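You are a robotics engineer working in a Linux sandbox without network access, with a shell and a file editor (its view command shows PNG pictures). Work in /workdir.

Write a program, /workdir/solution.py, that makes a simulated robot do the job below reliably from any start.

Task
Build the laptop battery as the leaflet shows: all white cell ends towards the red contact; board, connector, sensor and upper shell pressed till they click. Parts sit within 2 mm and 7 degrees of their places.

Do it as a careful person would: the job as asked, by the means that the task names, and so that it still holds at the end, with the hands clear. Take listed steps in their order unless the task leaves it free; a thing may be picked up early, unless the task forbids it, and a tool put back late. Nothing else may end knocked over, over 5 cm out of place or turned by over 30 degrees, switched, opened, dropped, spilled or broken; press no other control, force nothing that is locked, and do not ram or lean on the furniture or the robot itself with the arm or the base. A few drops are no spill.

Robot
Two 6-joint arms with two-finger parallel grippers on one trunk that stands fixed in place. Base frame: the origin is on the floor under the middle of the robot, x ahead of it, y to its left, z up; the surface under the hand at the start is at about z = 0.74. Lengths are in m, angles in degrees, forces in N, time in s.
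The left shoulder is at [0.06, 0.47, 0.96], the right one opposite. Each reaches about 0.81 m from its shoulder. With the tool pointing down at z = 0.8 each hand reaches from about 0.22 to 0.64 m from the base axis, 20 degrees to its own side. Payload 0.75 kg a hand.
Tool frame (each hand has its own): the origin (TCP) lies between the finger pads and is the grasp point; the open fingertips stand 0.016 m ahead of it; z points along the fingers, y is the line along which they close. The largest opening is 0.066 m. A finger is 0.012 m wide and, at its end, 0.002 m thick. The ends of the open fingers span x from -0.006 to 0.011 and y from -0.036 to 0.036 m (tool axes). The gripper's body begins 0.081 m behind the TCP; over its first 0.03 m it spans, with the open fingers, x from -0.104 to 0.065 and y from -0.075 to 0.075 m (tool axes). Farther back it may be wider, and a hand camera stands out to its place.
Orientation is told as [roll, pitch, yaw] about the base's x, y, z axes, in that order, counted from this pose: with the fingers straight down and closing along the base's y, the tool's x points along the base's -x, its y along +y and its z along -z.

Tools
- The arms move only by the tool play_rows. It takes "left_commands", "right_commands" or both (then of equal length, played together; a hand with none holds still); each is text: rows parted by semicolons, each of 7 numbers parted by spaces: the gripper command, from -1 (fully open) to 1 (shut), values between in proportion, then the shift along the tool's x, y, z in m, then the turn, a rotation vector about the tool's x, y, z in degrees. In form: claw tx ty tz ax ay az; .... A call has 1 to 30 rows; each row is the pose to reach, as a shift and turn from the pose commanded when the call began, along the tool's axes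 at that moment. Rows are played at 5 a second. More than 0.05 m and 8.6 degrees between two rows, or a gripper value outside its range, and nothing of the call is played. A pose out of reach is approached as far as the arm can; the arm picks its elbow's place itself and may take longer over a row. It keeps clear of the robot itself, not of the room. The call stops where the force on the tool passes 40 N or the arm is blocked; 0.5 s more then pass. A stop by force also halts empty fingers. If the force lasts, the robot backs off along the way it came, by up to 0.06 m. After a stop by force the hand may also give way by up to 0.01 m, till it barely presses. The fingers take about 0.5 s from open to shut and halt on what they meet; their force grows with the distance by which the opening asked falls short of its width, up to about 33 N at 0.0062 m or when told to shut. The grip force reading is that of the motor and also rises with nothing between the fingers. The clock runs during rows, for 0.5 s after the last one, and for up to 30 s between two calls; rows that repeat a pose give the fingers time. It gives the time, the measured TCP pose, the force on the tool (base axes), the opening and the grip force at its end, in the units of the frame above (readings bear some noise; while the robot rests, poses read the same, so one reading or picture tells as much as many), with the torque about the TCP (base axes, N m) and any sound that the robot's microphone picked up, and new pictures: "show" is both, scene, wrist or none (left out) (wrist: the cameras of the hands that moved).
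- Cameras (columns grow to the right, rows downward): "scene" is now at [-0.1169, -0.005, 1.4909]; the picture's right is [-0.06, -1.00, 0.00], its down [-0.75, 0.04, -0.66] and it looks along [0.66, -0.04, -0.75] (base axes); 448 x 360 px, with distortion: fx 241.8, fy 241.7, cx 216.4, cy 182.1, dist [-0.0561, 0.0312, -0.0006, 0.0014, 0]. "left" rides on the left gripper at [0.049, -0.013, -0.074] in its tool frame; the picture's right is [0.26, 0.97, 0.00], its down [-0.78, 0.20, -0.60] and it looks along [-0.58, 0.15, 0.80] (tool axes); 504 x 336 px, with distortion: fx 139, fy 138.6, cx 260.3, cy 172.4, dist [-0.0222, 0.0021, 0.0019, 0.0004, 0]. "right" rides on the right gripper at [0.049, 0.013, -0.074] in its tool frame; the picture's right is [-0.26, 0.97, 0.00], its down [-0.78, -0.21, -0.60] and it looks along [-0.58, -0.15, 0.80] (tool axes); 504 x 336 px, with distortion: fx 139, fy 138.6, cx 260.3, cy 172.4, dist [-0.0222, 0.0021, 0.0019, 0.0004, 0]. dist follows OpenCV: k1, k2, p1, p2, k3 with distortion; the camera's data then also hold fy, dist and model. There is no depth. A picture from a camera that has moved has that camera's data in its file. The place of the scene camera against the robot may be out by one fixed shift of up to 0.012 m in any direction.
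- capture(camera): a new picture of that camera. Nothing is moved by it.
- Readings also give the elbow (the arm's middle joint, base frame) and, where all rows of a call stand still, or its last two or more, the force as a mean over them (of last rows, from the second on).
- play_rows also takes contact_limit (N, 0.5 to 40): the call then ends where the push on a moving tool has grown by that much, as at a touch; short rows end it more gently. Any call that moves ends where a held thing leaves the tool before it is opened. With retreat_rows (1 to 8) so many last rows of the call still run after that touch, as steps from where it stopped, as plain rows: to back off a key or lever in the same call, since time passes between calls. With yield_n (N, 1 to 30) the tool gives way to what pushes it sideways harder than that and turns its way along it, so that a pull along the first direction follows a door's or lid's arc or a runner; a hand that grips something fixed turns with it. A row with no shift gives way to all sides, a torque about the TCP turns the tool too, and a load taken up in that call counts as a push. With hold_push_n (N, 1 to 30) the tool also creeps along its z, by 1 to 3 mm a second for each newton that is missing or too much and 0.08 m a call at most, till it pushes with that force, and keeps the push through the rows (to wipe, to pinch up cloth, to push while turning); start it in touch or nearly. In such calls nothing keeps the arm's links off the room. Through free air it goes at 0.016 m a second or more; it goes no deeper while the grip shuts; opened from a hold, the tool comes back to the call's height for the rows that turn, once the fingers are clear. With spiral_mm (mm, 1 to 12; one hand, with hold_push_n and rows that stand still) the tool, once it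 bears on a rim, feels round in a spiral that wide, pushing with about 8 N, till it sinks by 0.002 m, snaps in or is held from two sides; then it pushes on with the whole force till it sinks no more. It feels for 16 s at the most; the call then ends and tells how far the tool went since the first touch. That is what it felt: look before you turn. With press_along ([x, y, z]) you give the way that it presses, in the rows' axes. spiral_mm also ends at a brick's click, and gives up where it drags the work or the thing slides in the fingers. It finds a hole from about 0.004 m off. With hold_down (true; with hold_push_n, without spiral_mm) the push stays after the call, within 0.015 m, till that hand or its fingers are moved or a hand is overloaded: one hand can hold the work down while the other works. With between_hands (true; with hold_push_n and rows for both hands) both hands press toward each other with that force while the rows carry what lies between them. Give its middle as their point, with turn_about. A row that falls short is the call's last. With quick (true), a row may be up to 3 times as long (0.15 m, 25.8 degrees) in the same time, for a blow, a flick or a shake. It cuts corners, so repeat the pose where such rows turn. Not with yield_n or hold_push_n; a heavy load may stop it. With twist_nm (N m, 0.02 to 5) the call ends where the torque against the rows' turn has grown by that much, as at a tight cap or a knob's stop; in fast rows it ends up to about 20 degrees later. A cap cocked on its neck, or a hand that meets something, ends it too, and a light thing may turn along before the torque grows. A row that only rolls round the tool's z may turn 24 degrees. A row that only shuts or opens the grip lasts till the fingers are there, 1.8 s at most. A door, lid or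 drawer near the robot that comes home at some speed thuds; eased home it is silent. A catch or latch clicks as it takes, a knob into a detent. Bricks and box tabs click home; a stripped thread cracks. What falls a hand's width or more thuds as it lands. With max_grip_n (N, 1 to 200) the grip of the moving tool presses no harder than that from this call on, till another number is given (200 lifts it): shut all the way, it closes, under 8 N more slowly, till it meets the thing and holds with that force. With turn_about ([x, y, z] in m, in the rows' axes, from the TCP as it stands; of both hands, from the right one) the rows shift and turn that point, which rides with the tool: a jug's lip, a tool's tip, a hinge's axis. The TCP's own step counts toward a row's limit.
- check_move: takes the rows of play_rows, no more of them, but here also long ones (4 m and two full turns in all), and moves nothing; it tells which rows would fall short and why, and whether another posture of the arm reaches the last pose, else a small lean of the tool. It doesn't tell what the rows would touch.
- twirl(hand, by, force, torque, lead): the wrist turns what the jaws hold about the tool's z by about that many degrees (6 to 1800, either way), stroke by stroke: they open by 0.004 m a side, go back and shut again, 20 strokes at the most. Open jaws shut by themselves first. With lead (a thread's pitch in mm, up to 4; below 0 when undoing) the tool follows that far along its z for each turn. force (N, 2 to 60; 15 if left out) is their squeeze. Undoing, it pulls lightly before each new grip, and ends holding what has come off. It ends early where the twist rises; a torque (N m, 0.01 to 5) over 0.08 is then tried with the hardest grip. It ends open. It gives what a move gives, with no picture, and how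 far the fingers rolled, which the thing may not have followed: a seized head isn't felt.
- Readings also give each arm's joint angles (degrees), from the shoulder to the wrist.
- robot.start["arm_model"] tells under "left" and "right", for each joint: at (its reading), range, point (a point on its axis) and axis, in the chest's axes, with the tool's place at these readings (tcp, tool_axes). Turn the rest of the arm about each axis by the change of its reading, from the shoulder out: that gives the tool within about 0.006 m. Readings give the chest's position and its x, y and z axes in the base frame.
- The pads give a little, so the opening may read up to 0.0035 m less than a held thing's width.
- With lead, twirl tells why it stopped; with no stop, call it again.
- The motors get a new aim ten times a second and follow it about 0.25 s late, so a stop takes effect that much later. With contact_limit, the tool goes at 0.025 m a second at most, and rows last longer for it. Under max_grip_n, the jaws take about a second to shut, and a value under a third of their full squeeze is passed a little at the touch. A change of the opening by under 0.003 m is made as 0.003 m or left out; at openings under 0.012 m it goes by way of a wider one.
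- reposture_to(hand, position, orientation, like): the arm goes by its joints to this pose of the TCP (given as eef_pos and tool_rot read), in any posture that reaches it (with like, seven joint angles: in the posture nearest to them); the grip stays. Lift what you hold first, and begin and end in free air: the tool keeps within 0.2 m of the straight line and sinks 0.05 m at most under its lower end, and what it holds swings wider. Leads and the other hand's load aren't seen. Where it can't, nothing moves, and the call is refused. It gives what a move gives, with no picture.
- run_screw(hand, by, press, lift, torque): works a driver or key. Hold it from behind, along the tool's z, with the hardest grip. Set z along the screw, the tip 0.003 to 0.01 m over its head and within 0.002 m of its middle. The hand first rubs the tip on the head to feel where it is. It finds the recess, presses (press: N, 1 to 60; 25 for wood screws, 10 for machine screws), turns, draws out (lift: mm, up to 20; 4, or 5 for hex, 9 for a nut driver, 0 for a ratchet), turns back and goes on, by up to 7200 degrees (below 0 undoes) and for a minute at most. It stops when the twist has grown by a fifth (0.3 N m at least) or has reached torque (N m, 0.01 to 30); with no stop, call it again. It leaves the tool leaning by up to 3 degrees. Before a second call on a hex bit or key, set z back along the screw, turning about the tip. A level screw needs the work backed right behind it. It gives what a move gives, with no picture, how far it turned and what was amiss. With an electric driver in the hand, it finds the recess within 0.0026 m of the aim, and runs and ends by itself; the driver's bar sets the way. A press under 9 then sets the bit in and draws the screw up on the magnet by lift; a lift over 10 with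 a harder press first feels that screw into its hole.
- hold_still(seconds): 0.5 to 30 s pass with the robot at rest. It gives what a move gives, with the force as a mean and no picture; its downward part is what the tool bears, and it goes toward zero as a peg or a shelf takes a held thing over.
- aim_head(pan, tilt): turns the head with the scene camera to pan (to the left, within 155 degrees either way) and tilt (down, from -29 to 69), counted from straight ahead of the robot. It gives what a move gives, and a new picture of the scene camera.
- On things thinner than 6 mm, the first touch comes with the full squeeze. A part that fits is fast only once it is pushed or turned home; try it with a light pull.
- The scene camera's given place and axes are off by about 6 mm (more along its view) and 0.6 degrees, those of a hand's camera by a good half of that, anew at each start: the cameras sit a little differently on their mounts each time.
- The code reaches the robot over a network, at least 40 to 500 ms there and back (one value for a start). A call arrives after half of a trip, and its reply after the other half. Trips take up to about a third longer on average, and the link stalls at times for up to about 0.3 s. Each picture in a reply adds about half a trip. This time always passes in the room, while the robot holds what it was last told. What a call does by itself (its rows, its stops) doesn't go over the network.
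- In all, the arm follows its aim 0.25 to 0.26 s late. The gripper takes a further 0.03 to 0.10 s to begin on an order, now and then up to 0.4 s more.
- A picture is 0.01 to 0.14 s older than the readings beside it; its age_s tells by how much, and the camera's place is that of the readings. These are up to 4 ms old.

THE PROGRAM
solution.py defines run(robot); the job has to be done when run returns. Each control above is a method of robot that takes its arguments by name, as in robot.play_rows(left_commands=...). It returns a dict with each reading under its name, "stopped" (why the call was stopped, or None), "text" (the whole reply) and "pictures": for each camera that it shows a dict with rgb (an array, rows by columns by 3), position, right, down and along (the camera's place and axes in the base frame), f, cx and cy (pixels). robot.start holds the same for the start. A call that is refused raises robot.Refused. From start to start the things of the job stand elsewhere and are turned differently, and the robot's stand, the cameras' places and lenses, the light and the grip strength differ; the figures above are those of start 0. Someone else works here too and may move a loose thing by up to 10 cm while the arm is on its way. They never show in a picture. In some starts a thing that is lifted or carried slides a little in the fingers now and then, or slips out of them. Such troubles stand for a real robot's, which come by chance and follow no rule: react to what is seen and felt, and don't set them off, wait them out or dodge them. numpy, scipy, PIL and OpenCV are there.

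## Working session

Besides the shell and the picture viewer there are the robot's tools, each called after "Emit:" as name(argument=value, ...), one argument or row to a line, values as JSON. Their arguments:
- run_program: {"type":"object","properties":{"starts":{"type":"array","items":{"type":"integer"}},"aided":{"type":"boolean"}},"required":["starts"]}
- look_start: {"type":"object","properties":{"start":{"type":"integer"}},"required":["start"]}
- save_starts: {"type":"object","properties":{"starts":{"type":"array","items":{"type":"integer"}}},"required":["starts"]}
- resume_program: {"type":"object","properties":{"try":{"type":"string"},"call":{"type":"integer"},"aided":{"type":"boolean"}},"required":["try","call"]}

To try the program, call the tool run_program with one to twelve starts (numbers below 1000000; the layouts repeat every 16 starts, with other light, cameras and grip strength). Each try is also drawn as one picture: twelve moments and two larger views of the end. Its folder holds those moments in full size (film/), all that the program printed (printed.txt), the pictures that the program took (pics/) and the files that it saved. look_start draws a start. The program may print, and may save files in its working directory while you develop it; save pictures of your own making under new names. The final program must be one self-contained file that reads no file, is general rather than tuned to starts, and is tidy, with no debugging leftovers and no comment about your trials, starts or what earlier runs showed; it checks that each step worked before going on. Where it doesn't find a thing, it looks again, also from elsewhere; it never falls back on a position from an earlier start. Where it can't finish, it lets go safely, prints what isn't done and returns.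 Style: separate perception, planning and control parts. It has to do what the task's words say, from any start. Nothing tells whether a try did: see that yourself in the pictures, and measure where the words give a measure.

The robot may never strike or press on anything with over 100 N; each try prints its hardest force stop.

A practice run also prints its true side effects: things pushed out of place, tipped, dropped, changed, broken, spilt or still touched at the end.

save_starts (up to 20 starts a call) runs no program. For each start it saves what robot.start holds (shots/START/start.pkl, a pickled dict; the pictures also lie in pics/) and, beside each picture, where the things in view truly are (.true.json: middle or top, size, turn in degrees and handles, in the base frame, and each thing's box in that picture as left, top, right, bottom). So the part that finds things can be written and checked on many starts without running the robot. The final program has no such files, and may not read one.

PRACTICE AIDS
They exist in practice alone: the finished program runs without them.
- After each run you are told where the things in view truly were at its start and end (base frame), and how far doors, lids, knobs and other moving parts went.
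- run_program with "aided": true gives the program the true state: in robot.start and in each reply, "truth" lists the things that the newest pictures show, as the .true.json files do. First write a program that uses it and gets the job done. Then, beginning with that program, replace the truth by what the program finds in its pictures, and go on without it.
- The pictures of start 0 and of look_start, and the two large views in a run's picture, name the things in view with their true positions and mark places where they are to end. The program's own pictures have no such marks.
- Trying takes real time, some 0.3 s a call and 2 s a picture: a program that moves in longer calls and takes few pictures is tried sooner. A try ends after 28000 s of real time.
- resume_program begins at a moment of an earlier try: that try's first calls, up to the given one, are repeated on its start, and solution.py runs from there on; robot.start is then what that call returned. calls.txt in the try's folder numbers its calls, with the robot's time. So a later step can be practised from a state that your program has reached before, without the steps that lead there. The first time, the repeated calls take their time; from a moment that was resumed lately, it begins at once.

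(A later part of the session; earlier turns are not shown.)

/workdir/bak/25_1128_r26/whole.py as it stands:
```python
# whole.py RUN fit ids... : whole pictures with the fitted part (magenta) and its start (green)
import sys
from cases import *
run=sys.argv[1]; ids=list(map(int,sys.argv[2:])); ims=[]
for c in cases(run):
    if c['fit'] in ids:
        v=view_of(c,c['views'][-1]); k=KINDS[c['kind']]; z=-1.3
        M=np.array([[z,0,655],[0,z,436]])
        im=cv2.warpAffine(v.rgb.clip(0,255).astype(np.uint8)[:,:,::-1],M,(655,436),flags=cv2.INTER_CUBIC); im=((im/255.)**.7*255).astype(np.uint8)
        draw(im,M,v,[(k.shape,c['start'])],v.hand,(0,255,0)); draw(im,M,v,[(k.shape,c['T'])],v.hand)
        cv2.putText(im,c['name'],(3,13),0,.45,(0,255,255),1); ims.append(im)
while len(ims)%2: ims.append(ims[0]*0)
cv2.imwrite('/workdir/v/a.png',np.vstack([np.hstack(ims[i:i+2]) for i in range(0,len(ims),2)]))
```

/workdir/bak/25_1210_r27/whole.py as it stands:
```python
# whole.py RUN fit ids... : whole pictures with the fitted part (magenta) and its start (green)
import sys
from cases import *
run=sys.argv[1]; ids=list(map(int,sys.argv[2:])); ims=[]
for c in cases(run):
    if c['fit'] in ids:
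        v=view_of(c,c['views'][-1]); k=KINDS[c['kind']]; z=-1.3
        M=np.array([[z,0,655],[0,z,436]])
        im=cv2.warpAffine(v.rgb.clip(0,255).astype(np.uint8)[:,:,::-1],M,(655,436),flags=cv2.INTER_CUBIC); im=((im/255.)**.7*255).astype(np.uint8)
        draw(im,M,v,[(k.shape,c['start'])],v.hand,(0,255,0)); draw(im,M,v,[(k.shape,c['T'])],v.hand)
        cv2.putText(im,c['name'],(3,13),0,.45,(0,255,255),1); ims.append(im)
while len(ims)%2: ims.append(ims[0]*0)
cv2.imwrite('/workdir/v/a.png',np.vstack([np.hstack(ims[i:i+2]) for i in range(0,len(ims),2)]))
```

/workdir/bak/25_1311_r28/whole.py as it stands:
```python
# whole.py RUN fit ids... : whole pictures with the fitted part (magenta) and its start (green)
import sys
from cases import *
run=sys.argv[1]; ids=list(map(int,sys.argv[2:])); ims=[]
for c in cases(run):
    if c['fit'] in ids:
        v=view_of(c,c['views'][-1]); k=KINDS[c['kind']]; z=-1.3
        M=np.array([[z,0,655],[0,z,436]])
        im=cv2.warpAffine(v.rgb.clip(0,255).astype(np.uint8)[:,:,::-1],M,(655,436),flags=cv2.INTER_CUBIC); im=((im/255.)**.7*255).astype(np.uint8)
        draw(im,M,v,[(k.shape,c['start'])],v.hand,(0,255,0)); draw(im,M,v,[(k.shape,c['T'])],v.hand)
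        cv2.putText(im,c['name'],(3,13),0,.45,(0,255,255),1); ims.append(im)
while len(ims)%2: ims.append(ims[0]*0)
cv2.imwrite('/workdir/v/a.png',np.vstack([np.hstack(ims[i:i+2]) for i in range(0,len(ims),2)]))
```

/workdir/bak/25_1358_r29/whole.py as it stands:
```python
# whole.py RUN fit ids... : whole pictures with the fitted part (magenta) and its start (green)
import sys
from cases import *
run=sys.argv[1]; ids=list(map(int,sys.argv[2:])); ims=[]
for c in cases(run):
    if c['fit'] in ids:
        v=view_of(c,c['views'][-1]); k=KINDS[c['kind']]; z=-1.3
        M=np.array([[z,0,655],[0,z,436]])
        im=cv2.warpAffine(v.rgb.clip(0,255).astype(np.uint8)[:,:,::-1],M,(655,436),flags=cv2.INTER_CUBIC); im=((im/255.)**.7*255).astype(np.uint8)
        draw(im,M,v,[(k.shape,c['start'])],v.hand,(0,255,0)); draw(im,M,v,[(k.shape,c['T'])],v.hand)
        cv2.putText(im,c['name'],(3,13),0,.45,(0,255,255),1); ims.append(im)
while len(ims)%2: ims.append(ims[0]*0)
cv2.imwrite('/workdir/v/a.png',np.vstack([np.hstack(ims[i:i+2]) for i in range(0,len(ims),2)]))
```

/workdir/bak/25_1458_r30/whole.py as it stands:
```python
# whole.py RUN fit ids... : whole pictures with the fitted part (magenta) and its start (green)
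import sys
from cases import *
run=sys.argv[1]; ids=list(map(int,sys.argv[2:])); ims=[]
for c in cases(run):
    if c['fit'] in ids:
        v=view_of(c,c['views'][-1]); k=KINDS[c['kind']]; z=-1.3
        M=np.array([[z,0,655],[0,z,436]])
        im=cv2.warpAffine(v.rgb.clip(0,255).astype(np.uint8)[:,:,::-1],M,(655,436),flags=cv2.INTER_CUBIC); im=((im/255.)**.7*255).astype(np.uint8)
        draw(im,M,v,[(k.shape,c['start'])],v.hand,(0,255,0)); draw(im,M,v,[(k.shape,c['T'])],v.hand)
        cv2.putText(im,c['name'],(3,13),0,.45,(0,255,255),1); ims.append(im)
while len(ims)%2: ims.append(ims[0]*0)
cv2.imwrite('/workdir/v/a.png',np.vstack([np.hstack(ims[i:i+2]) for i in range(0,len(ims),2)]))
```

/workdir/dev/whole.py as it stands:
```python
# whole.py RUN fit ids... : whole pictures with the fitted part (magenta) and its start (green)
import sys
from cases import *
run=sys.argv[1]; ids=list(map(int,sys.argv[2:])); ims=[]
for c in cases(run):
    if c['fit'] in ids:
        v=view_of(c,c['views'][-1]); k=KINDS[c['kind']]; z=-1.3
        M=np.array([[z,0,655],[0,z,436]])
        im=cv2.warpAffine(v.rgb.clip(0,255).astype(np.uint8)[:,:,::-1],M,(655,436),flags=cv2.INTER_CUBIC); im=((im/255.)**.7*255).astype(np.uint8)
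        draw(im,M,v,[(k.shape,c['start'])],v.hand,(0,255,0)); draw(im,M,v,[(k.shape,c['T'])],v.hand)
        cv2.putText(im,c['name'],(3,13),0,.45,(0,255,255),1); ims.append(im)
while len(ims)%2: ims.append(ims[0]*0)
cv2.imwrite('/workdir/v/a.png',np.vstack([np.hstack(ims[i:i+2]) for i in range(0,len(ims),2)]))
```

View /workdir/runs/031_start211/film.png

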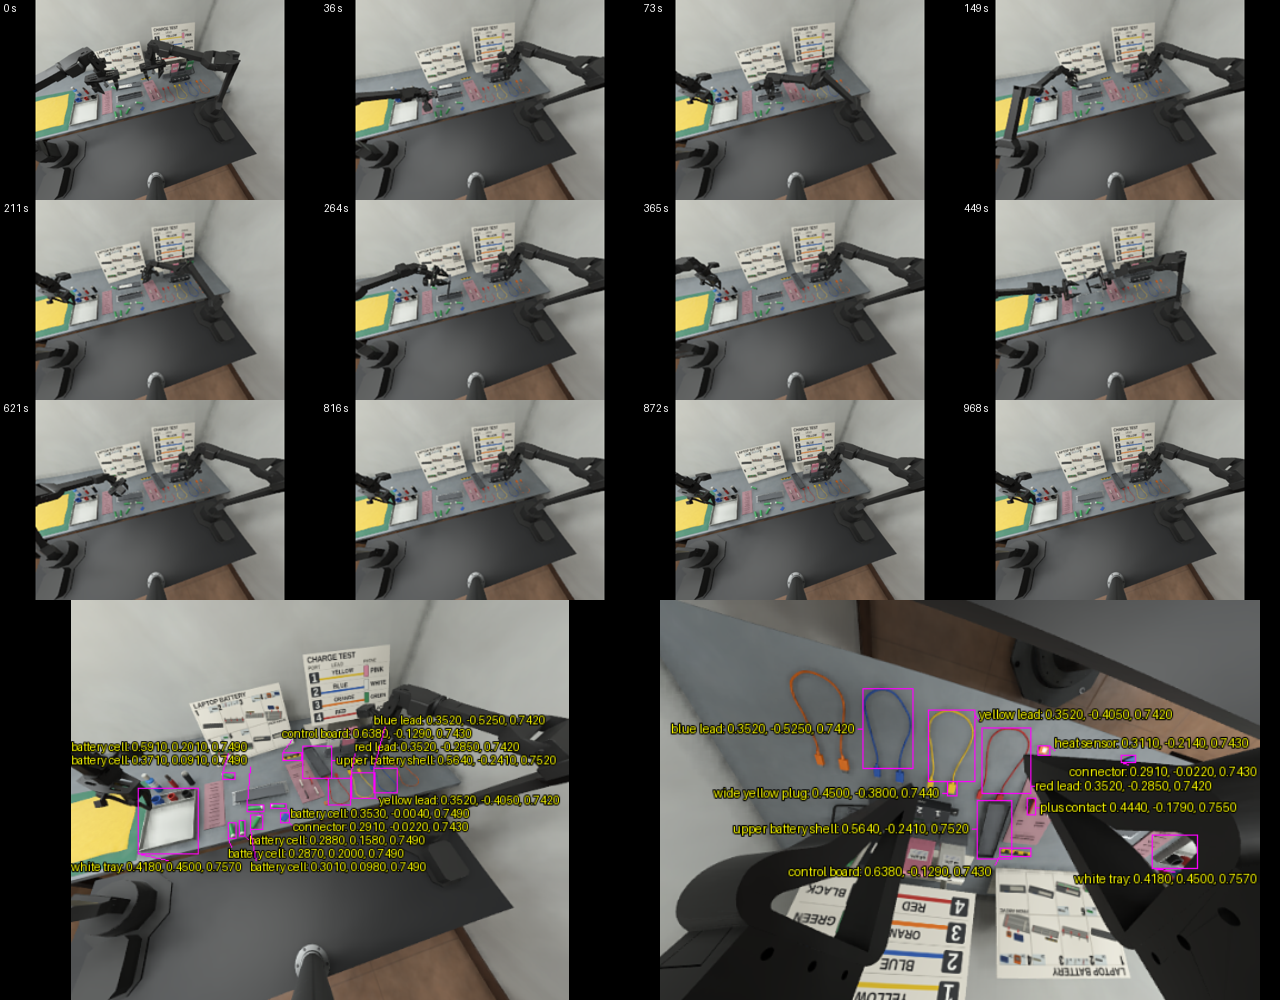

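```bash
cd /workdir; awk '/^\[143 /,/^\[369 /' runs/031_start192/log.txt | grep -v "creep\|press " | awk '/ fit /{f=$0; next} /window/{next} /truth/{ if ($0 !~ /UNSEEN/) print substr(f,1,130) " ||" substr($0,20,100); next} {print substr($0,1,200)}' | head -110
```

```text
[143 357]  fit 81 lying upper battery shell agr 0.50 len 914 [-0.1 2.7 -4.5 0.7 -0.4 -0.3] share 0.69 [0.0] ||lying err [-0.8 2.0 0.7] tool [1.4 -0.5 -1.7] start off 5.2 tilt 180 
[143 357]  fit 82 lying upper battery shell agr 0.50 len 914 [-0.0 2.2 0.0 0.8 -0.6 -0.3] share 0.69 [0.0] ||lying err [-0.7 1.5 0.5] tool [1.0 -0.5 -1.3] start off 1.1 tilt 180 
[143 357] flipped True
[143 357] === STEP 13 upper battery shell cpu 66
[143 357] plan upper battery shell inf None [545.3 -17.5 747.5]
[143 357] pull right [589.8 -120.3 767.7] [0.2 0.1 -1.0] [-25.9 -1.8 -0.0]
[146 370]  fit 83 lying upper battery shell agr 0.33 len 493 [1.6 -2.3 -1.0 0.4 -0.8 -0.2] share -0.26 [0.0 -0.1] ||lying err [0.9 -0.8 -0.4] tool [0.8 0.9 0.5] start off 1.7 tilt 180 
[146 370]  fit 84 lying upper battery shell agr 0.32 len 494 [1.7 -2.4 -0.4 0.5 -0.9 -0.3] share -0.23 [0.0 -1.9] ||lying err [1.0 -0.9 0.1] tool [1.0 0.9 0.0] start off 1.7 tilt 180 
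[146 370]  fit 88 lying upper battery shell agr 0.40 len 433 [1.1 6.0 -0.4 0.3 -0.8 -0.3] share -0.55 [0.0 -0.8] ||lying err [2.1 -17.4 0.1] tool [2.4 17.3 -2.1] start off 23.5 tilt 180 
[146 370]  fit 89 lying upper battery shell agr 0.31 len 476 [1.0 6.0 -0.3 0.6 -0.7 -0.4] share -0.90 [0.0 -89.2] ||lying err [3.9 -42.4 0.2] tool [4.5 42.0 -5.4] start off 48.5 tilt 180 
[146 370] TROUBLE the upper battery shell is not where it was seen
[163 431] found upper battery shell (0.93,542,-28,748) (0.9,452,-40,759) (-0.09,500,-22,748) (-0.1,502,52,748) (-0.2,508,-102,748)
[163 431] plan upper battery shell 12.7 (left,False) (right,True) [542.5 -27.5 747.5]
[163 431] pull right [582.7 -136.7 768.0] [0.2 0.1 -1.0] [-26.0 0.0 -0.0]
[164 448]  fit 91 lying upper battery shell agr 0.40 len 727 [3.3 8.4 1.8 0.4 0.1 4.1] share 0.28 [0.0 0.0] ||lying err [-0.2 -0.1 2.3] tool [0.2 0.4 -2.2] start off 9.2 tilt 180 
[164 448]  fit 92 lying upper battery shell agr 0.37 len 736 [3.8 0.7 1.4 0.2 0.2 4.1] share 0.32 [0.0 0.0] ||lying err [0.3 -7.8 1.9] tool [-7.4 0.9 -2.8] start off 9.2 tilt 180 
[164 448]  fit 93 lying upper battery shell agr 0.36 len 850 [8.4 12.1 1.1 1.0 -0.2 4.0] share 0.20 [0.0 0.0] ||lying err [4.9 -71.4 1.6] tool [-70.6 6.3 -10.0] start off 83.6 tilt 180 
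[164 448]  fit 94 lying upper battery shell agr 0.32 len 819 [7.6 -1.8 1.2 0.6 0.2 4.0] share 0.28 [0.0 0.0] ||lying err [4.1 -60.3 1.7] tool [-59.6 5.4 -8.8] start off 58.6 tilt 180 
[164 448]  fit 95 lying upper battery shell agr 0.36 len 751 [5.5 2.4 1.4 0.5 0.2 4.1] share 0.27 [0.0 0.0] ||lying err [2.0 -31.1 1.9] tool [-30.6 2.9 -5.5] start off 33.7 tilt 180 
[164 448]  fit 96 lying upper battery shell agr 0.39 len 725 [3.3 -16.7 1.6 0.2 0.2 4.1] share 0.28 [0.0 0.0] ||lying err [-0.2 -0.2 2.1] tool [0.1 0.3 -2.1] start off 16.9 tilt 180 
[169 462] pulled [1.9 -0.2 7.4]
[173 469]  fit 99 lying upper battery shell agr 0.38 len 748 [-1.0 -3.0 9.6 0.1 0.6 1.1] share 0.38 [0.0 0.0] ||lying err [2.6 -14.5 10.1] tool [-13.1 4.0 -11.5] start off 12.0 tilt 180 
[173 469]  fit 100 lying upper battery shell agr 0.33 len 775 [1.3 5.8 3.9 -2.9 1.7 -0.6] share 0.38 [0.0 0.0] ||lying err [4.8 -5.7 4.4] tool [-5.4 5.4 -4.1] start off 12.0 tilt 180 
[173 469]  fit 104 lying upper battery shell agr 0.39 len 809 [-2.9 -12.5 7.0 -1.5 0.9 1.1] share 0.35 [0.0 0.0] ||lying err [3.1 0.9 7.5] tool [1.6 4.7 -6.4] start off 14.7 tilt 180 
[173 469] plan upper battery shell 12.8 (left,False) (right,True) [535.8 -21.7 751.4]
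[173 469] pull left [501.7 91.0 772.5] [0.1 -0.1 -1.0] [25.8 -2.8 -0.0]
[180 490] TROUBLE the upper battery shell is not where it was seen
[203 560] found upper battery shell (0.85,450,-40,759) (0.62,528,-28,748) (0.16,485,-112,759) (0.09,492,25,748) (0.03,485,-35,759)
[203 560] plan upper battery shell 14.2 (left,False) (right,True) [450.0 -40.0 758.6]
[204 582]  fit 115 lying upper battery shell agr 0.54 len 941 [4.3 -7.0 1.0 -1.6 1.2 0.4] share 0.26 [0.0 0.0] ||lying err [-76.7 -31.0 12.6] tool [33.7 76.6 -1.6] start off 85.3 tilt 180 
[204 582]  fit 116 lying upper battery shell agr 0.45 len 758 [4.5 9.0 2.4 -0.9 2.7 0.2] share 0.25 [0.0 0.0] ||lying err [-76.5 -90.0 14.0] tool [89.6 76.3 17.4] start off 128.4 tilt 180 
[204 582]  fit 117 lying upper battery shell agr 0.47 len 830 [4.3 5.3 1.8 -1.8 3.7 0.4] share 0.25 [0.0 0.0] ||lying err [-76.7 -68.7 13.4] tool [69.4 76.5 10.6] start off 110.3 tilt 180 
[204 582]  fit 118 lying upper battery shell agr 0.53 len 940 [4.1 18.2 0.6 -1.8 1.3 0.4] share 0.26 [0.0 0.0] ||lying err [-76.9 -30.8 12.2] tool [33.4 76.7 -1.4] start off 95.4 tilt 180 
[204 582]  fit 119 lying upper battery shell agr 0.40 len 1125 [3.8 8.0 0.0 0.9 -3.4 -0.1] share 0.15 [0.0 0.0] ||lying err [-77.2 9.0 11.6] tool [-4.2 77.1 -14.6] start off 81.8 tilt 180 
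[204 582]  fit 120 lying upper battery shell agr 0.41 len 1114 [3.7 -13.6 -0.9 -0.5 -1.0 0.1] share 0.16 [0.0 0.0] ||lying err [-77.3 12.4 10.7] tool [-7.7 77.2 -14.8] start off 85.9 tilt 180 
[204 582]  fit 121 lying upper battery shell agr 0.31 len 984 [3.6 -0.0 -0.3 0.6 -1.6 0.2] share 0.03 [0.0 0.0] ||lying err [-77.4 51.0 11.3] tool [-43.7 77.4 -28.7] start off 96.4 tilt 180 
[205 588]  fit 122 lying upper battery shell agr 0.36 len 2007 [-0.3 0.3 -6.1 -0.1 -0.7 -0.6] share 0.15 [0.0 0.0] ||lying err [-77.1 -30.6 6.5] tool [29.6 77.5 6.3] start off 83.7 tilt 180 
[212 599] at the grasp left [-2.0 0.5 -1.0]
[214 602] gap 0.0 of 56.0
[214 602] TROUBLE the fingers have not got the upper battery shell
[216 606] plan upper battery shell 14.8 (left,False) (right,True) [453.9 -46.6 753.5]
[218 616]  fit 123 lying upper battery shell agr 0.31 len 973 [-2.0 -5.8 -1.0 -1.0 1.9 0.4] share 0.34 [0.0 0.0] ||lying err [-79.1 -36.4 5.5] tool [-36.9 -78.8 6.5] start off 83.2 tilt 180 
[218 616]  fit 125 lying upper battery shell agr 0.33 len 626 [-2.8 7.8 -2.2 -0.1 3.4 -0.1] share 0.26 [0.0 0.0] ||lying err [-80.1 -72.9 4.4] tool [-70.6 -79.6 20.2] start off 111.8 tilt 180 
[218 616]  fit 126 lying upper battery shell agr 0.35 len 864 [-2.9 10.7 -1.3 -0.3 6.0 -0.1] share 0.33 [0.0 0.0] ||lying err [-80.1 -45.0 5.2] tool [-44.8 -79.7 9.8] start off 95.3 tilt 180 
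[218 616]  fit 127 lying upper battery shell agr 0.43 len 853 [-2.4 5.6 -1.8 -0.9 2.0 0.1] share 0.32 [0.0 0.0] ||lying err [-79.4 -0.0 4.7] tool [-2.4 -79.4 -5.3] start off 77.5 tilt 180 
[218 616]  fit 128 lying upper battery shell agr 0.43 len 859 [-2.7 -19.0 0.6 0.8 5.3 -0.3] share 0.33 [0.0 0.0] ||lying err [-79.5 0.3 7.1] tool [-2.9 -79.4 -7.6] start off 79.6 tilt 180 
[218 616]  fit 129 lying upper battery shell agr 0.48 len 814 [-3.1 -4.0 0.4 -0.0 10.1 -0.0] share 0.33 [0.0 0.0] ||lying err [-79.9 40.3 6.9] tool [34.7 -80.0 -21.3] start off 88.9 tilt 180 
[219 623] TROUBLE the upper battery shell is not where it was seen
[241 689] found upper battery shell (0.86,450,-38,759) (0.86,530,-28,748) (0.22,600,58,748) (0.15,495,28,748) (0.12,485,-80,750)
[241 689] plan upper battery shell inf None [450.0 -37.5 758.6]
[241 689] TROUBLE the upper battery shell is out of reach
[261 767] found upper battery shell (0.91,532,-28,748) (0.4,448,-38,759) (0.14,492,25,748) (0.12,482,-78,759) (0.08,482,-20,759)
[261 767] plan upper battery shell 11.8 (left,False) (right,True) [532.5 -27.5 747.5]
[262 787]  fit 131 lying upper battery shell agr 0.50 len 623 [-2.2 10.5 2.0 -1.5 0.5 -0.8] share 0.52 [0.0 0.0] ||lying err [-0.7 -1.0 2.5] tool [-2.2 -0.5 -1.7] start off 11.6 tilt 180 
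[262 787]  fit 132 lying upper battery shell agr 0.51 len 620 [-2.1 10.3 1.5 -1.3 0.4 -0.8] share 0.51 [0.0 0.0] ||lying err [-0.6 -1.2 2.0] tool [-2.0 -0.4 -1.1] start off 11.6 tilt 180 
[262 787]  fit 135 lying upper battery shell agr 0.50 len 620 [-4.7 -14.4 1.6 -1.3 0.4 -0.8] share 0.52 [0.0 0.0] ||lying err [-0.6 -1.0 2.1] tool [-2.0 -0.5 -1.3] start off 14.0 tilt 180 
[263 792]  fit 139 lying upper battery shell agr 0.48 len 1272 [-0.5 -0.1 0.1 -1.5 0.7 -0.2] share 0.27 [0.0 0.0] ||lying err [-1.0 -1.2 2.1] tool [-2.2 -0.9 -1.2] start off 2.4 tilt 180 
[270 802] at the grasp left [-0.8 0.7 -1.5]
[272 805] gap 54.8 of 56.0
[273 807] plan upper battery shell 9.3 (left,False) (right,True) [528.7 -14.5 769.4]
[275 815]  fit 141 held upper battery shell agr 0.33 len 716 [0.1 0.0 0.1 -0.4 1.7 -0.2] share 0.70 [0.0 0.0] ||held err [0.3 -1.7 0.2] tool [1.0 -0.6 1.3] start off 1.2 tilt 89 
[278 824] plan upper battery shell 10.5 (left,False) (right,True) [388.3 -11.7 922.2]
[280 831]  fit 143 held upper battery shell agr 0.35 len 711 [-0.5 -0.1 1.2 -0.2 -0.5 -0.1] share 0.71 [0.0 -50.0] ||held err [-0.6 -1.9 -1.2] tool [-0.1 0.2 2.3] start off 1.7 tilt 89 
[283 839]  fit 144 offered upper battery shell agr 0.37 len 710 [2.0 -1.8 1.0 -0.5 1.2 -0.1] share 0.39 [0.0 -190.5] ||offered err [-0.9 -1.0 -0.6] tool [-1.0 -0.7 -0.8] start off 3.7 tilt 89 
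[284 841]  fit 145 offered upper battery shell agr 0.35 len 1534 [0.2 -0.1 -0.3 0.3 0.0 -0.1] share 0.50 [0.0] ||offered err [-0.0 -1.2 -0.3] tool [-0.7 0.2 -1.0] start off 1.2 tilt 89 
[289 849] at the grasp right [-0.5 0.6 -0.0]
[290 851] gap 54.8 of 56.0
[294 860] plan upper battery shell 2.7 (right,False) [396.3 35.3 939.7]
[296 867] plan upper battery shell 2.0 (right,False) [383.7 -37.4 774.8]
[304 881] lid hover [-0.8 -1.0 3.6 -0.7 -1.0 6.0 -0.9 -1.0 7.5 -0.9 -1.0 9.9]
[305 882] lid corner [-1.8 0.1 -0.0 -1.9 0.1 4.3 -1.9 0.0 3.9 -2.0 0.0 8.3]
[306 884] lid drawn [-0.2 1.1 0.4 -0.9 1.1 3.9 -0.3 1.3 4.3 -1.1 1.2 7.9]
[307 885] lid edge [0.0 1.1 0.5 -0.9 1.1 3.3 -0.1 1.3 4.5 -1.0 1.3 7.3]
[308 887] lid folded [0.1 0.8 0.4 -0.8 0.7 3.2 0.1 1.0 0.2 -0.8 1.0 3.0]
[309 889]  fit 152 held upper battery shell agr 0.35 len 815 [1.0 0.3 0.7 2.8 -0.8 -0.5] share 0.56 [0.0] ||held err [4.0 0.1 -5.6] tool [1.9 2.7 6.0] start off 4.7 tilt 12 
[309 889] lid seen [-0.8 1.4 1.5 2.0 1.4 1.6 -0.9 0.7 -1.7 1.9 0.7 -1.6]
[309 889] lid pressed [-0.8 1.4 1.5 2.0 1.4 1.6 -0.9 0.7 -1.7 1.9 0.7 -1.6]
[324 948]  fit 167 lying upper battery shell agr 0.30 len 857 [3.0 -1.5 -6.4 -0.4 -13.3 0.4] share 0.41 [0.0] ||lying err [4.0 -1.5 -5.9] tool [-5.5 0.3 4.8] start off 1.1 tilt 0 
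[326 956] review upper battery shell [3.7 -1.5 -3.5 2.3 -1.6 -5.3] True
[326 956] plan upper battery shell 3.2 (right,False) [453.0 -39.5 752.1]
[328 965]  fit 170 lying upper battery shell agr 0.49 len 970 [1.9 6.5 5.3 0.6 -3.3 -0.4] share 0.72 [0.0] ||lying err [6.5 -70.0 -0.6] tool [-70.0 5.8 2.8] start off 76.9 tilt 0 
[328 965]  fit 171 lying upper battery shell agr 0.49 len 968 [2.1 -18.5 5.2 0.8 -2.7 -0.3] share 0.72 [0.0] ||lying err [6.4 -70.0 -0.7] tool [-70.0 5.7 2.9] start off 52.1 tilt 0 
[329 970]  fit 176 lying upper battery shell agr 0.45 len 1903 [0.0 0.0 0.1 0.4 -0.3 0.1] share 0.74 [0.0] ||lying err [6.5 -70.0 -0.6] tool [-70.0 6.7 -0.2] start off 70.3 tilt 0 
[336 980] at the grasp right [-1.3 0.2 -7.0]
[336 980] TROUBLE the fingers do not get to the upper battery shell
[338 983] plan upper battery shell 1.4 (right,False) [455.5 -108.0 757.4]
[340 990]  fit 177 lying upper battery shell agr 0.31 len 857 [1.2 -0.7 3.0 -1.4 -1.0 0.0] share 0.53 [0.0] ||lying err [5.6 -71.7 2.4] tool [71.7 -5.8 -2.9] start off 71.2 tilt 0 
[341 994] TROUBLE the upper battery shell is not where it was seen
[368 1072] found upper battery shell (1,460,-108,750) (0.13,507,-2,750) (-0.1,408,-158,750) (-0.18,461,-46,750) (-0.18,511,-149,759)
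[368 1072] OUT OF TIME
[368 1072] real 1700 cpu 196
```

```bash
cd /workdir; cat src/i_fit.py | sed -n 150,279p; cat src/j_job.py; sed -n 1,94p src/d_find.py; grep -n "def lightness_seen" -A62 src/d_detect.py
```

```text
                if kind is not CELL and entry.state(part.pose).back < ends[0] - 2.6:
                    return False
                if entry.state(part.pose).heel < kind.mouth - 1.2:
                    return True
        return kind.catch > 0 and not entry.strayed(part.pose)

    def work_down(self, part, entry, tool):
        """Rock a part under a light push till it is down, and tell whether it is."""
        arm, kind, height = part.holder, part.kind, np.inf
        enough = (kind.catch + kind.mouth) / 2 if kind.catch else 3.2
        for amount in 0, 1, 1.8, 2.5:
            for along, across in ((1, 1), (-1, -1), (1, -1), (-1, 1)) if amount else ():
                push = amount * (0.5 * along * entry.ahead + 0.3 * across * entry.aside)
                arm.bear(tool(0, yaw=along * across * amount * 15 / kind.half[1]), push - 2.5 * Z, rest=0)
            self.check(part, arm.bear(tool(0), -2.5 * Z, show=True))
            note("down", entry.state(part.pose))  #dev
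            before, height = height, max(entry.state(part.pose)[:2])
            if height < kind.catch + 1.2 or before - 0.4 < height < enough or self.snapped(part):
                break
        return height < enough and not entry.strayed(part.pose)

    def press(self, part, arm, inward):
        """Press down harder and harder till a part clicks. A slight slant keeps the shell from tipping."""
        start, most = arm.tool, 8 if not part.kind.catch else 18 if part.holder and part.kind is CONNECTOR else 26
        for force in range(6, most + 1, 2):
            arm.bear(start, force * (0.08 * inward - Z), 1)
            note("press", force, "reads %.0f" % arm.force, -arm.miss(start))  #dev
            if self.snapped(part) or arm.force > 33 or np.linalg.norm(arm.miss(start)) > 7:
                break

    def review(self, part, place, view):
        """See whether a part that has been let go sits in its place. A click is proof of that."""
        bench, spread = self.bench, part.kind.plain * np.array([1, 1, 3, 3, 3, 1.5])
        bench.register(view)
        if self.snapped(part):
            return bench.seat_part(part, place)
        if part.kind is LID:
            part.lying = bench.seat(place) @ shift(0, 0, 2)
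            seen = bench.locate(part, self.rig.look_at_shell(), self.ROUGH)
        else:
            seen = bench.locate(part, [view], spread)
        for goal in () if seen else self.planner.closer_sights(view.arm, part.lying[:3, 3]):
            view = self.rig.travel(view.arm, goal, show=True)
            bench.register(view)
            seen = seen or bench.locate(part, [view], 2 * spread)
        offset = bench.offset(part, place)
        note("review", part.kind.name, offset.ravel(), seen)  #dev
        if not seen:
            bench.lose(part)
            raise Trouble("the %s is not in its place" % part.kind.name)
        if not part.kind.catch and max(np.abs(offset[:, :2]).max(), offset[:, 2].max()) < 3:
            bench.seat_part(part, place)

    def is_started(self, part, place):
        """Whether a loose part is in its slot, but not home, and pressing on it may help."""
        offset = self.bench.offset(part, place)
        inside = np.abs(offset[:, :2]).max() < 2.5 and offset[:, 2].max() < part.kind.mouth - 1.0
        return inside and part.presses < 3 and not part.upturned

    def press_home(self, part, place):
        """Press on the higher half of a part that is in its slot."""
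        bench, heights = self.bench, self.bench.offset(part, place)[:, 2]
        part.presses += 1
        reach = min(0.5 * part.kind.half[1], 25 * part.presses)
        view = self.press_on(part, reach * np.clip(heights[1] - heights[0], -1, 1))
        part.lying = shift((bench.seat(place)[2, 3] - part.lying[2, 3]) / 2 * Z) @ part.lying
        self.review(part, place, view)

    def press_on(self, part, along):
        """Press with the fingertips on top of a part, that far from its middle, and give a picture of it."""
        bench, across = self.bench, heading(part.lying[:3, 1]) - 90

        def point():
            return apply(part.lying, along * Y) + part.kind.half[2] * Z

        cost, arm, tool = self.planner.touch(part, [point() + 3 * Z], (across, across + 180))
        if np.isinf(cost):
            raise Trouble("the %s cannot be pressed" % part.kind.name)
        self.rig.make_way(arm)
        tool, arm.opening = shift(-point() - 3 * Z) @ tool, 36
        view = self.rig.travel(arm, drawn_back(shift(point()) @ tool, 25), show=True)
        bench.register(view)
        bench.locate(part, [view], self.NEAR / 2)
        arm.opening = 0
        self.touch(arm, shift(point()) @ tool)
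        self.press(part, arm, -bench.shell[:3, 0])
        return self.lift_off(arm)

    def fold_on(self, lid, entry):
        """Hook a front corner of the upper shell over the lip, draw it up to the lip, and fold it down.
        It is pressed at once only if it is held near its middle. False if that has to be planned anew."""
        arm, seat, end, central = lid.holder, entry.seat, 1 if lid.grip > 0 else -1, abs(lid.grip) < 62
        corners = LID.half * [(-1, end, -1), (-1, -end, -1), (1, end, -1), (1, -end, -1)]
        inward = seat[:3, 0] - end * seat[:3, 1]

        def tool(height, out=(0, 0), tilt=0.0, roll=0.0):
            tipped = about(shift(corners[0]), [0, 0, 0, -end * tilt, -roll, 0])
            return seat @ shift(-out[0], end * out[1], height) @ tipped @ inv(lid.in_hand)

        def state():
            return apply(inv(seat) @ lid.pose, corners) - corners

        if not self.carry(lid, tool(26, (65, 0)), 5):
            return False
        arm.move(tool(22), 15)
        arm.settle(tool(20, (0, 0), 0.7, 4), 1.0)
        arm.move(tool(6, (0.5, 0.5), 0.7, 4), 4)
        for count, out in enumerate([(1, 1), (1, 1), (2, 2), (0.3, 2), (2, 0.3)]):
            if count:
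                arm.relax()
            arm.move(tool(4.5, out, 0.7, 4), 3, free=False)
            arm.settle(tool(4, out, 0.7, 4), 0.8)
            note("lid hover", state().ravel())  #dev
            arm.bear(tool(-1, out, 0.7, 4), -1.0 * Z, 3)
            note("lid corner", state().ravel())  #dev
            arm.bear(tool(0, (0, 0), 0.7, 4), 1.5 * inward - 1.5 * Z, 3)
            note("lid drawn", state().ravel())  #dev
            arm.bear(tool(0, (0, 0), 0, 4), 1.5 * inward - 2 * Z, 2)
            note("lid edge", state().ravel())  #dev
            arm.bear(tool(0), 1.0 * inward - 3 * Z, 4)
            note("lid folded", state().ravel())  #dev
            self.check(lid, arm.bear(tool(0), -4 * Z, show=True))
            note("lid seen", state().ravel())  #dev
            level = state()[:, 2].max() < 5.5
            if central:
                self.press(lid, arm, 0 * X)
            note("lid pressed", state().ravel())  #dev
            if self.snapped(lid) or level and (count > 1 or not central):
                break
        return True
# ======================================================================================
# The job
# ======================================================================================

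class Job:
    """Takes the steps of the leaflet in their order, each till its part is seen in place."""

    MOVES, SEARCHES, DEAR = 40, 7, 12.0

    def __init__(self, robot):
        self.rig = Rig(robot)
        self.bench, self.planner, self.hands = self.rig.bench, self.rig.planner, Fitter(self.rig)
        self.steps = [(kind, place) for kind in KINDS for place in kind.places]

    def done(self, place):
        return any(part.place is place for part in self.bench.parts)

    def loose(self, kind):
        return [part for part in self.bench.parts if part.kind is kind and part.place is None]

    def fill(self, kind, place):
        searches = pulls = 0
        self.rig.ear.clicked = False
        for _ in range(self.MOVES):
            trace_move(self)  #dev
            try:
                parts = self.loose(kind)
                held = [part for part in parts if part.holder]
                started = [part for part in parts if not part.holder and self.hands.is_started(part, place)]
                if not parts:
                    if searches == self.SEARCHES:
                        return
                    searches += 1
                    self.rig.search(kind, searches - 1)
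                elif started:
                    self.hands.press_home(started[0], place)
                else:
                    near = [part for part in parts if np.abs(self.bench.offset(part, place)).max() < 40]
                    plans = [(*self.planner.holds(part, place), part) for part in held or near or parts]
                    cost, series, part = min(plans, key=lambda plan: plan[0])
                    note("plan", kind.name, "%.1f" % cost, series and [(g.arm.side, g.in_air) for g in series], part.pose[:3, 3])  #dev
                    if not held and (series is None or self.awkward(part, cost, pulls)):
                        pulls += 1
                        self.hands.pull_nearer(part)
                    else:
                        self.advance(part, place, series)
            except Trouble as trouble:
                note("TROUBLE", trouble)  #dev
                self.recover()
            if self.done(place):
                return

    def awkward(self, part, cost, pulls):
        """Whether a part is better shifted before it is picked up. A cell rolls, so that comes late for it."""
        if self.bench.in_shell(part):
            return False
        missed = part.tries > 3 and pulls < 6 and part.kind not in CONTACTS
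        dear = cost > self.DEAR and pulls < 3 and self.planner.least_pick_cost(part) > 1
        return missed and dear if part.kind is CELL else missed or dear

    def advance(self, part, place, series):
        if not part.holder:
            self.hands.pick(part, series[0])
        elif series is None:
            self.hands.set_down(part)
        elif len(series) == 1:
            self.hands.put_in(part, place)
        elif series[1].in_air:
            self.hands.hand_over(part, *series[:2])
        else:
            self.hands.set_down(part, series[1])

    def recover(self):
        """After trouble: notice what has been dropped, and get the hands clear of things, empty ones first."""
        for part in [part for part in self.bench.parts if part.holder and part.dropped]:
            self.bench.lose(part)
        held = [part for part in self.bench.parts if part.holder]
        for arm in self.rig.arms:
            if all(part.holder is not arm for part in held) and distance(arm.tool, self.rig.parked(arm))[0] > 40:
                with contextlib.suppress(Trouble):
                    arm.grip(min(arm.gap + 8, OPEN) if arm.gap > SHUT and arm.opening == 0 else arm.opening)
                    arm.move(drawn_back(arm.tool, 40), 8, free=False)
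        for part in held:
            with contextlib.suppress(Trouble):
                self.hands.lift(part)

    def mend(self):
        """If a catch has been heard to let go, press again on the parts that have one, the nearest first."""
        ear, parts = self.rig.ear, [part for part in self.bench.parts if part.kind.catch and part.place is not None]
        spots = [(part, along) for part in parts for along in ((0, -30, 30) if part.kind is BOARD else (0,))]
        spots.sort(key=lambda spot: np.linalg.norm(apply(spot[0].lying, spot[1] * Y) - ear.popped_at))
        for part, along in spots:
            if ear.caught < len(parts):
                note("MEND", part.kind.name, along)  #dev
                ear.clicked = False
                try:
                    self.hands.press_on(part, along)
                except Trouble:
                    self.recover()
                self.bench.seat_part(part, part.place)
        ear.caught = len(parts)

    def work(self):
        """Before the upper shell hides them, it is seen that all the parts are still in their places."""
        self.rig.get_ready()
        for _ in range(3):
            self.take_steps(self.steps[:-1])
            if self.rig.inspect():
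                return self.take_steps(self.steps[-1:])
        raise Trouble("the parts do not stay in their places")

    def take_steps(self, steps):
        for kind, place in steps:
            if not self.done(place):
                trace_step(self, kind, place)  #dev
                self.fill(kind, place)
                if not self.done(place):
                    raise Trouble("the %s could not be fitted" % kind.name)
                self.mend()

    def clear_away(self):
        """Set down what is still held, and take the hands away."""
        for _ in range(3):
            try:
                for part in [part for part in self.bench.parts if part.holder]:
                    self.hands.set_down(part)
                for arm in self.rig.arms:
                    self.rig.park(arm)
                return
            except Trouble:
                self.recover()


def run(robot):
    job = Job(robot)
    trace_start(job)  #dev
    try:
        job.work()
    except Exception as trouble:
        trace_error()  #dev
        print("Stopped: %s." % trouble)
    job.clear_away()
    left = [kind.name for kind, place in job.steps if not job.done(place)]
    print("Not done: %s." % ", ".join(left) if left else "The battery is built.")
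    trace_end()  #dev
# ======================================================================================
# Perception: what is known of the things on the table
# ======================================================================================

class Part:
    """One part: loose, held by an arm, or seated in the lower shell."""

    def __init__(self, kind, T):
        self.kind, self.lying = kind, T
        self.holder = self.in_hand = self.width = None
        self.place, self.confirmed, self.shaky = None, False, False
        self.tries = self.regrasps = self.presses = 0
        self.doubt()

    def doubt(self):
        """Leave it open which way round it is."""
        self.twins = np.array(turned(UPRIGHT)) if self.upturned else self.kind.twins
        self.evidence = np.zeros(len(self.twins))

    @property
    def upturned(self):
        return self.kind is LID and self.pose[2, 2] < 0

    @property
    def undecided(self):
        return len(self.twins) > 1 and np.ptp(self.evidence) < 6

    @property
    def pose(self):
        return self.holder.tool @ self.in_hand if self.holder else self.lying

    @property
    def grip(self):
        """How far along it from its middle it is held."""
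        return (inv(self.in_hand) @ TIP)[1, 3]

    def levelled(self):
        """Its pose if it lies flat."""
        T = self.lying
        if self.kind is CELL:
            turned = swing(T[:3, 1], unit(T[:3, 1] * (1, 1, 0)))
        else:
            up = T[:3, np.abs(T[2, :3]).argmax()]
            turned = swing(up * np.sign(up[2]), Z)
        return about(shift(T[:3, 3]), to_vector(turned)) @ T

    def at_rest(self):
        """Its pose, no deeper in the table than a hand may be out; contacts and the upper shell never lie askew."""
        kind, T = self.kind, self.levelled() if self.kind in (*CONTACTS, LID) else self.lying
        low = T[2, 3] - (kind.half[0] if kind is CELL else kind.half[np.abs(T[2, :3]).argmax()])
        return shift(max(TABLE_Z - 1.3 - low, 0) * Z) @ T

    def toppled(self):
        """How it would lie after falling to either side, if it stands on a narrow side; or how
        it would stand after tipping up on one, if it lies on its face."""
        T, half = self.at_rest(), self.kind.half
        if self.kind in (CELL, LID):
            return []
        if abs(T[2, 0]) > 0.5:
            rise = half[2] - self.kind.height(T)
            return [about(shift(T[:3, 3]), np.r_[rise * Z, to_vector(swing(T[:3, 2], Z))[3:]]) @ T]
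        height, across = self.kind.height(T), unit(T[:3, 0] * (1, 1, 0))
        foot = shift(T[:3, 3] - height * Z)
        return [about(foot @ shift(k * half[0] * across), np.r_[0, 0, 0, 90 * k * np.cross(Z, across)]) @ T
                for k in (-1, 1)]

    def reframe(self, spin):
        """Give the part other axes, as one of its symmetries allows."""
        self.lying = self.lying @ spin
        if self.holder:
            self.in_hand = self.in_hand @ spin

    def grasped(self, arm, width):
        """The shutting fingers bring the part in line with themselves."""
        T = inv(arm.tool) @ self.lying
        axes = T[:3, :3]
        if self.kind is CELL:
            across = unit(Y - axes[:, 1] * axes[1, 1])
        else:
            across = axes[:, np.abs(axes[1]).argmax()]
        T = about(shift(T[:3, 3]), to_vector(swing(across * np.sign(across[1]), Y))) @ T
        T[1, 3] = 0
        self.holder, self.in_hand, self.width, self.confirmed = arm, T, width, True
        self.tries = self.presses = 0

    def released(self):
        self.lying, self.holder, self.shaky = self.pose, None, True

    @property
    def dropped(self):
        return self.holder.gap < (SHUT if self.kind is BOARD else 0.45 * self.width)


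class Sighting(collections.namedtuple("Sighting", "kind pose share agreement twins evidence")):
103:def lightness_seen(view, T, xs, ys, limit, others):
104-    """From -1 to 1: how much a patch on top of the upper shell is seen to be lighter than a limit."""
105-    eye, points = view.pose[:3, 3], apply(T, level(xs, ys, LID.half[2]))
106-    tone = sample(view, view.rgb, points).mean(-1).ravel()
107-    shown = (tone > 0) & (cast(others, eye, points.reshape(-1, 3) - eye, -2.0)[0] > 1)
108-    return np.clip((tone[shown] - limit) / 20, -1, 1).sum() / len(tone) * (apply(inv(T), eye)[2] > 0)
109-
110-
111-def window_seen(view, T, others):
112-    return -lightness_seen(view, T, np.array([20.5, 22.5]), np.arange(-67, -42, 2.0), 75, others)
113-
114-
115-def label_seen(view, T, others):
116-    return lightness_seen(view, T, np.arange(-15, 10, 3.0), np.arange(-20, 91, 5.0), 140, others)
117-
118-
119-def wrong_way_up(view, T, others):
120-    """Whether the upper shell's label is missing from the face that should have it, or shows on the other."""
121-    if T[2, 2] > 0:
122-        return label_seen(view, T, others) < -0.15
123-    return max(label_seen(view, T @ turn(axis, 180), others) for axis in (X, Y)) > 0.15
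124-
125-
126-def find_shell(view):
127-    """The pose of the lower shell by its looks from above, and how well they match."""
128-    step, eye = 3.0, view.pose[:3, 3]
129-    xs, ys = np.arange(180, 820, step), np.arange(-620, 620, step)
130-    plan = sample(view, view.rgb, level(xs, ys, TABLE_Z + 5))
131-    patch = level(np.arange(-49, 50, 1.0), np.arange(-139, 140, 1.0), TABLE_Z + 5)
132-    best = -1.0, None
133-    for yaw in (0, -6, 6, 180):
134-        rays = (patch + 450 * X - eye).reshape(-1, 3)
135-        T = shift(450, 0, TABLE_Z) @ turn(Z, yaw)
136-        looks = cast([(SHELL, T), (NEST, T)], eye, rays)[1].reshape(patch.shape).astype(np.float32)
137-        looks = cv2.GaussianBlur(looks, (0, 0), 3)
138-        looks = cv2.resize(looks, None, fx=1 / step, fy=1 / step, interpolation=cv2.INTER_AREA)
139-        _, score, _, (column, row) = cv2.minMaxLoc(cv2.matchTemplate(plan, looks, cv2.TM_CCOEFF_NORMED))
140-        if score > best[0]:
141-            best = score, shift(xs[row] + 48, ys[column] + 138, TABLE_Z) @ turn(Z, yaw)
142-    return best
143-
144-
145-class Survey:
146-    """Pictures of the table from many places, taken together. Known bodies are left out of
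147-    account; those of the backdrop may have something lying on them."""
148-
149-    STEP = 2.5
150-    XS, YS = np.arange(200, 800, STEP), np.arange(-600, 600, STEP)
151-
152-    def __init__(self, views, known, backdrop=()):
153-        self.views, self.known, self.backdrop = views, known, list(backdrop)
154-        self.open = [self.open_pixels(view, view.hand + known) for view in views]
155-        self.tones = [tones(view.rgb) for view in views]
156-        self.on_rest = cv2.blur(np.float32(self.plan(PINK, level(self.XS, self.YS, TABLE_Z + 6)) > 0.25), (17, 17))
157-
158-    @staticmethod
159-    def open_pixels(view, bodies):
160-        """1 where a picture shows none of the bodies."""
161-        grid = np.stack(np.meshgrid(np.arange(1, view.width, 3), np.arange(1, view.height, 3)), -1)
162-        free = np.isinf(cast(bodies, view.pose[:3, 3], view.rays(grid))[0]).reshape(grid.shape[:2])
163-        return cv2.resize(cv2.erode(np.float32(free), np.ones((3, 3))), (view.width, view.height))
164-
165-    def sharpness(self, view, points):
```

```bash
cd /workdir; dev/py dev/whole.py 031_start192 139 141 142 143 144 145 146 148 ; awk '/^\[272 /,/^\[304 /' runs/031_start192/log.txt | cut -c1-170
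```

```text
[272 805] gap 54.8 of 56.0
[273 807]  fit 140 held upper battery shell agr 0.29 len 732 [1.4 0.1 0.3 0.5 -0.7 -0.3] share 0.23 [0.0 0.0]
[273 807]    truth held err [-0.3 -0.5 0.4] tool [-0.7 -0.3 -0.1] start off 1.7 tilt 180 UNSEEN
[273 807] plan upper battery shell 9.3 (left,False) (right,True) [528.7 -14.5 769.4]
[275 815]  fit 141 held upper battery shell agr 0.33 len 716 [0.1 0.0 0.1 -0.4 1.7 -0.2] share 0.70 [0.0 0.0]
[275 815]    truth held err [0.3 -1.7 0.2] tool [1.0 -0.6 1.3] start off 1.2 tilt 89 
[277 822]  fit 142 offered upper battery shell agr 0.26 len 1020 [-2.0 0.8 1.2 -0.4 -0.8 -0.5] share 0.40 [-50.0 0.0]
[277 822]    truth offered err [-0.2 0.2 0.6] tool [-0.6 0.2 -0.0] start off 1.9 tilt 89 UNSEEN
[278 824] plan upper battery shell 10.5 (left,False) (right,True) [388.3 -11.7 922.2]
[280 831]  fit 143 held upper battery shell agr 0.35 len 711 [-0.5 -0.1 1.2 -0.2 -0.5 -0.1] share 0.71 [0.0 -50.0]
[280 831]    truth held err [-0.6 -1.9 -1.2] tool [-0.1 0.2 2.3] start off 1.7 tilt 89 
[283 839]  fit 144 offered upper battery shell agr 0.37 len 710 [2.0 -1.8 1.0 -0.5 1.2 -0.1] share 0.39 [0.0 -190.5]
[283 839]    truth offered err [-0.9 -1.0 -0.6] tool [-1.0 -0.7 -0.8] start off 3.7 tilt 89 
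[284 841]  fit 145 offered upper battery shell agr 0.35 len 1534 [0.2 -0.1 -0.3 0.3 0.0 -0.1] share 0.50 [0.0]
[284 841]    truth offered err [-0.0 -1.2 -0.3] tool [-0.7 0.2 -1.0] start off 1.2 tilt 89 
[289 849] at the grasp right [-0.5 0.6 -0.0]
[290 851] gap 54.8 of 56.0
[294 860]  fit 146 held upper battery shell agr 0.30 len 902 [0.7 -0.2 0.0 -0.6 0.1 -0.3] share 0.42 [0.0]
[294 860]    truth held err [-0.7 -1.7 -1.3] tool [-1.9 -0.4 -1.2] start off 2.8 tilt 89 UNSEEN
[294 860] plan upper battery shell 2.7 (right,False) [396.3 35.3 939.7]
[296 867]  fit 147 shell right agr 0.41 len 2476 [0.3 -0.6 -1.3 0.5 -0.8 -0.9]
[296 867]  fit 148 held upper battery shell agr 0.26 len 842 [0.4 1.0 1.8 7.7 -5.4 -1.2] share 0.60 [0.0]
[296 867]    truth held err [1.7 -1.4 -7.2] tool [1.1 1.9 7.3] start off 1.9 tilt 1 UNSEEN
[296 867] plan upper battery shell 2.0 (right,False) [383.7 -37.4 774.8]
[297 870]  fit 149 shell right agr 0.46 len 1664 [-0.1 0.1 0.1 -0.2 -0.5 -0.1]
[297 870]  fit 150 held upper battery shell agr 0.28 len 827 [1.0 1.3 1.9 4.7 2.6 -2.4] share 0.57 [0.0]
[297 870]    truth held err [3.2 -0.3 -6.2] tool [1.4 2.4 6.4] start off 8.0 tilt 8 UNSEEN
[304 881] lid hover [-0.8 -1.0 3.6 -0.7 -1.0 6.0 -0.9 -1.0 7.5 -0.9 -1.0 9.9]
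```

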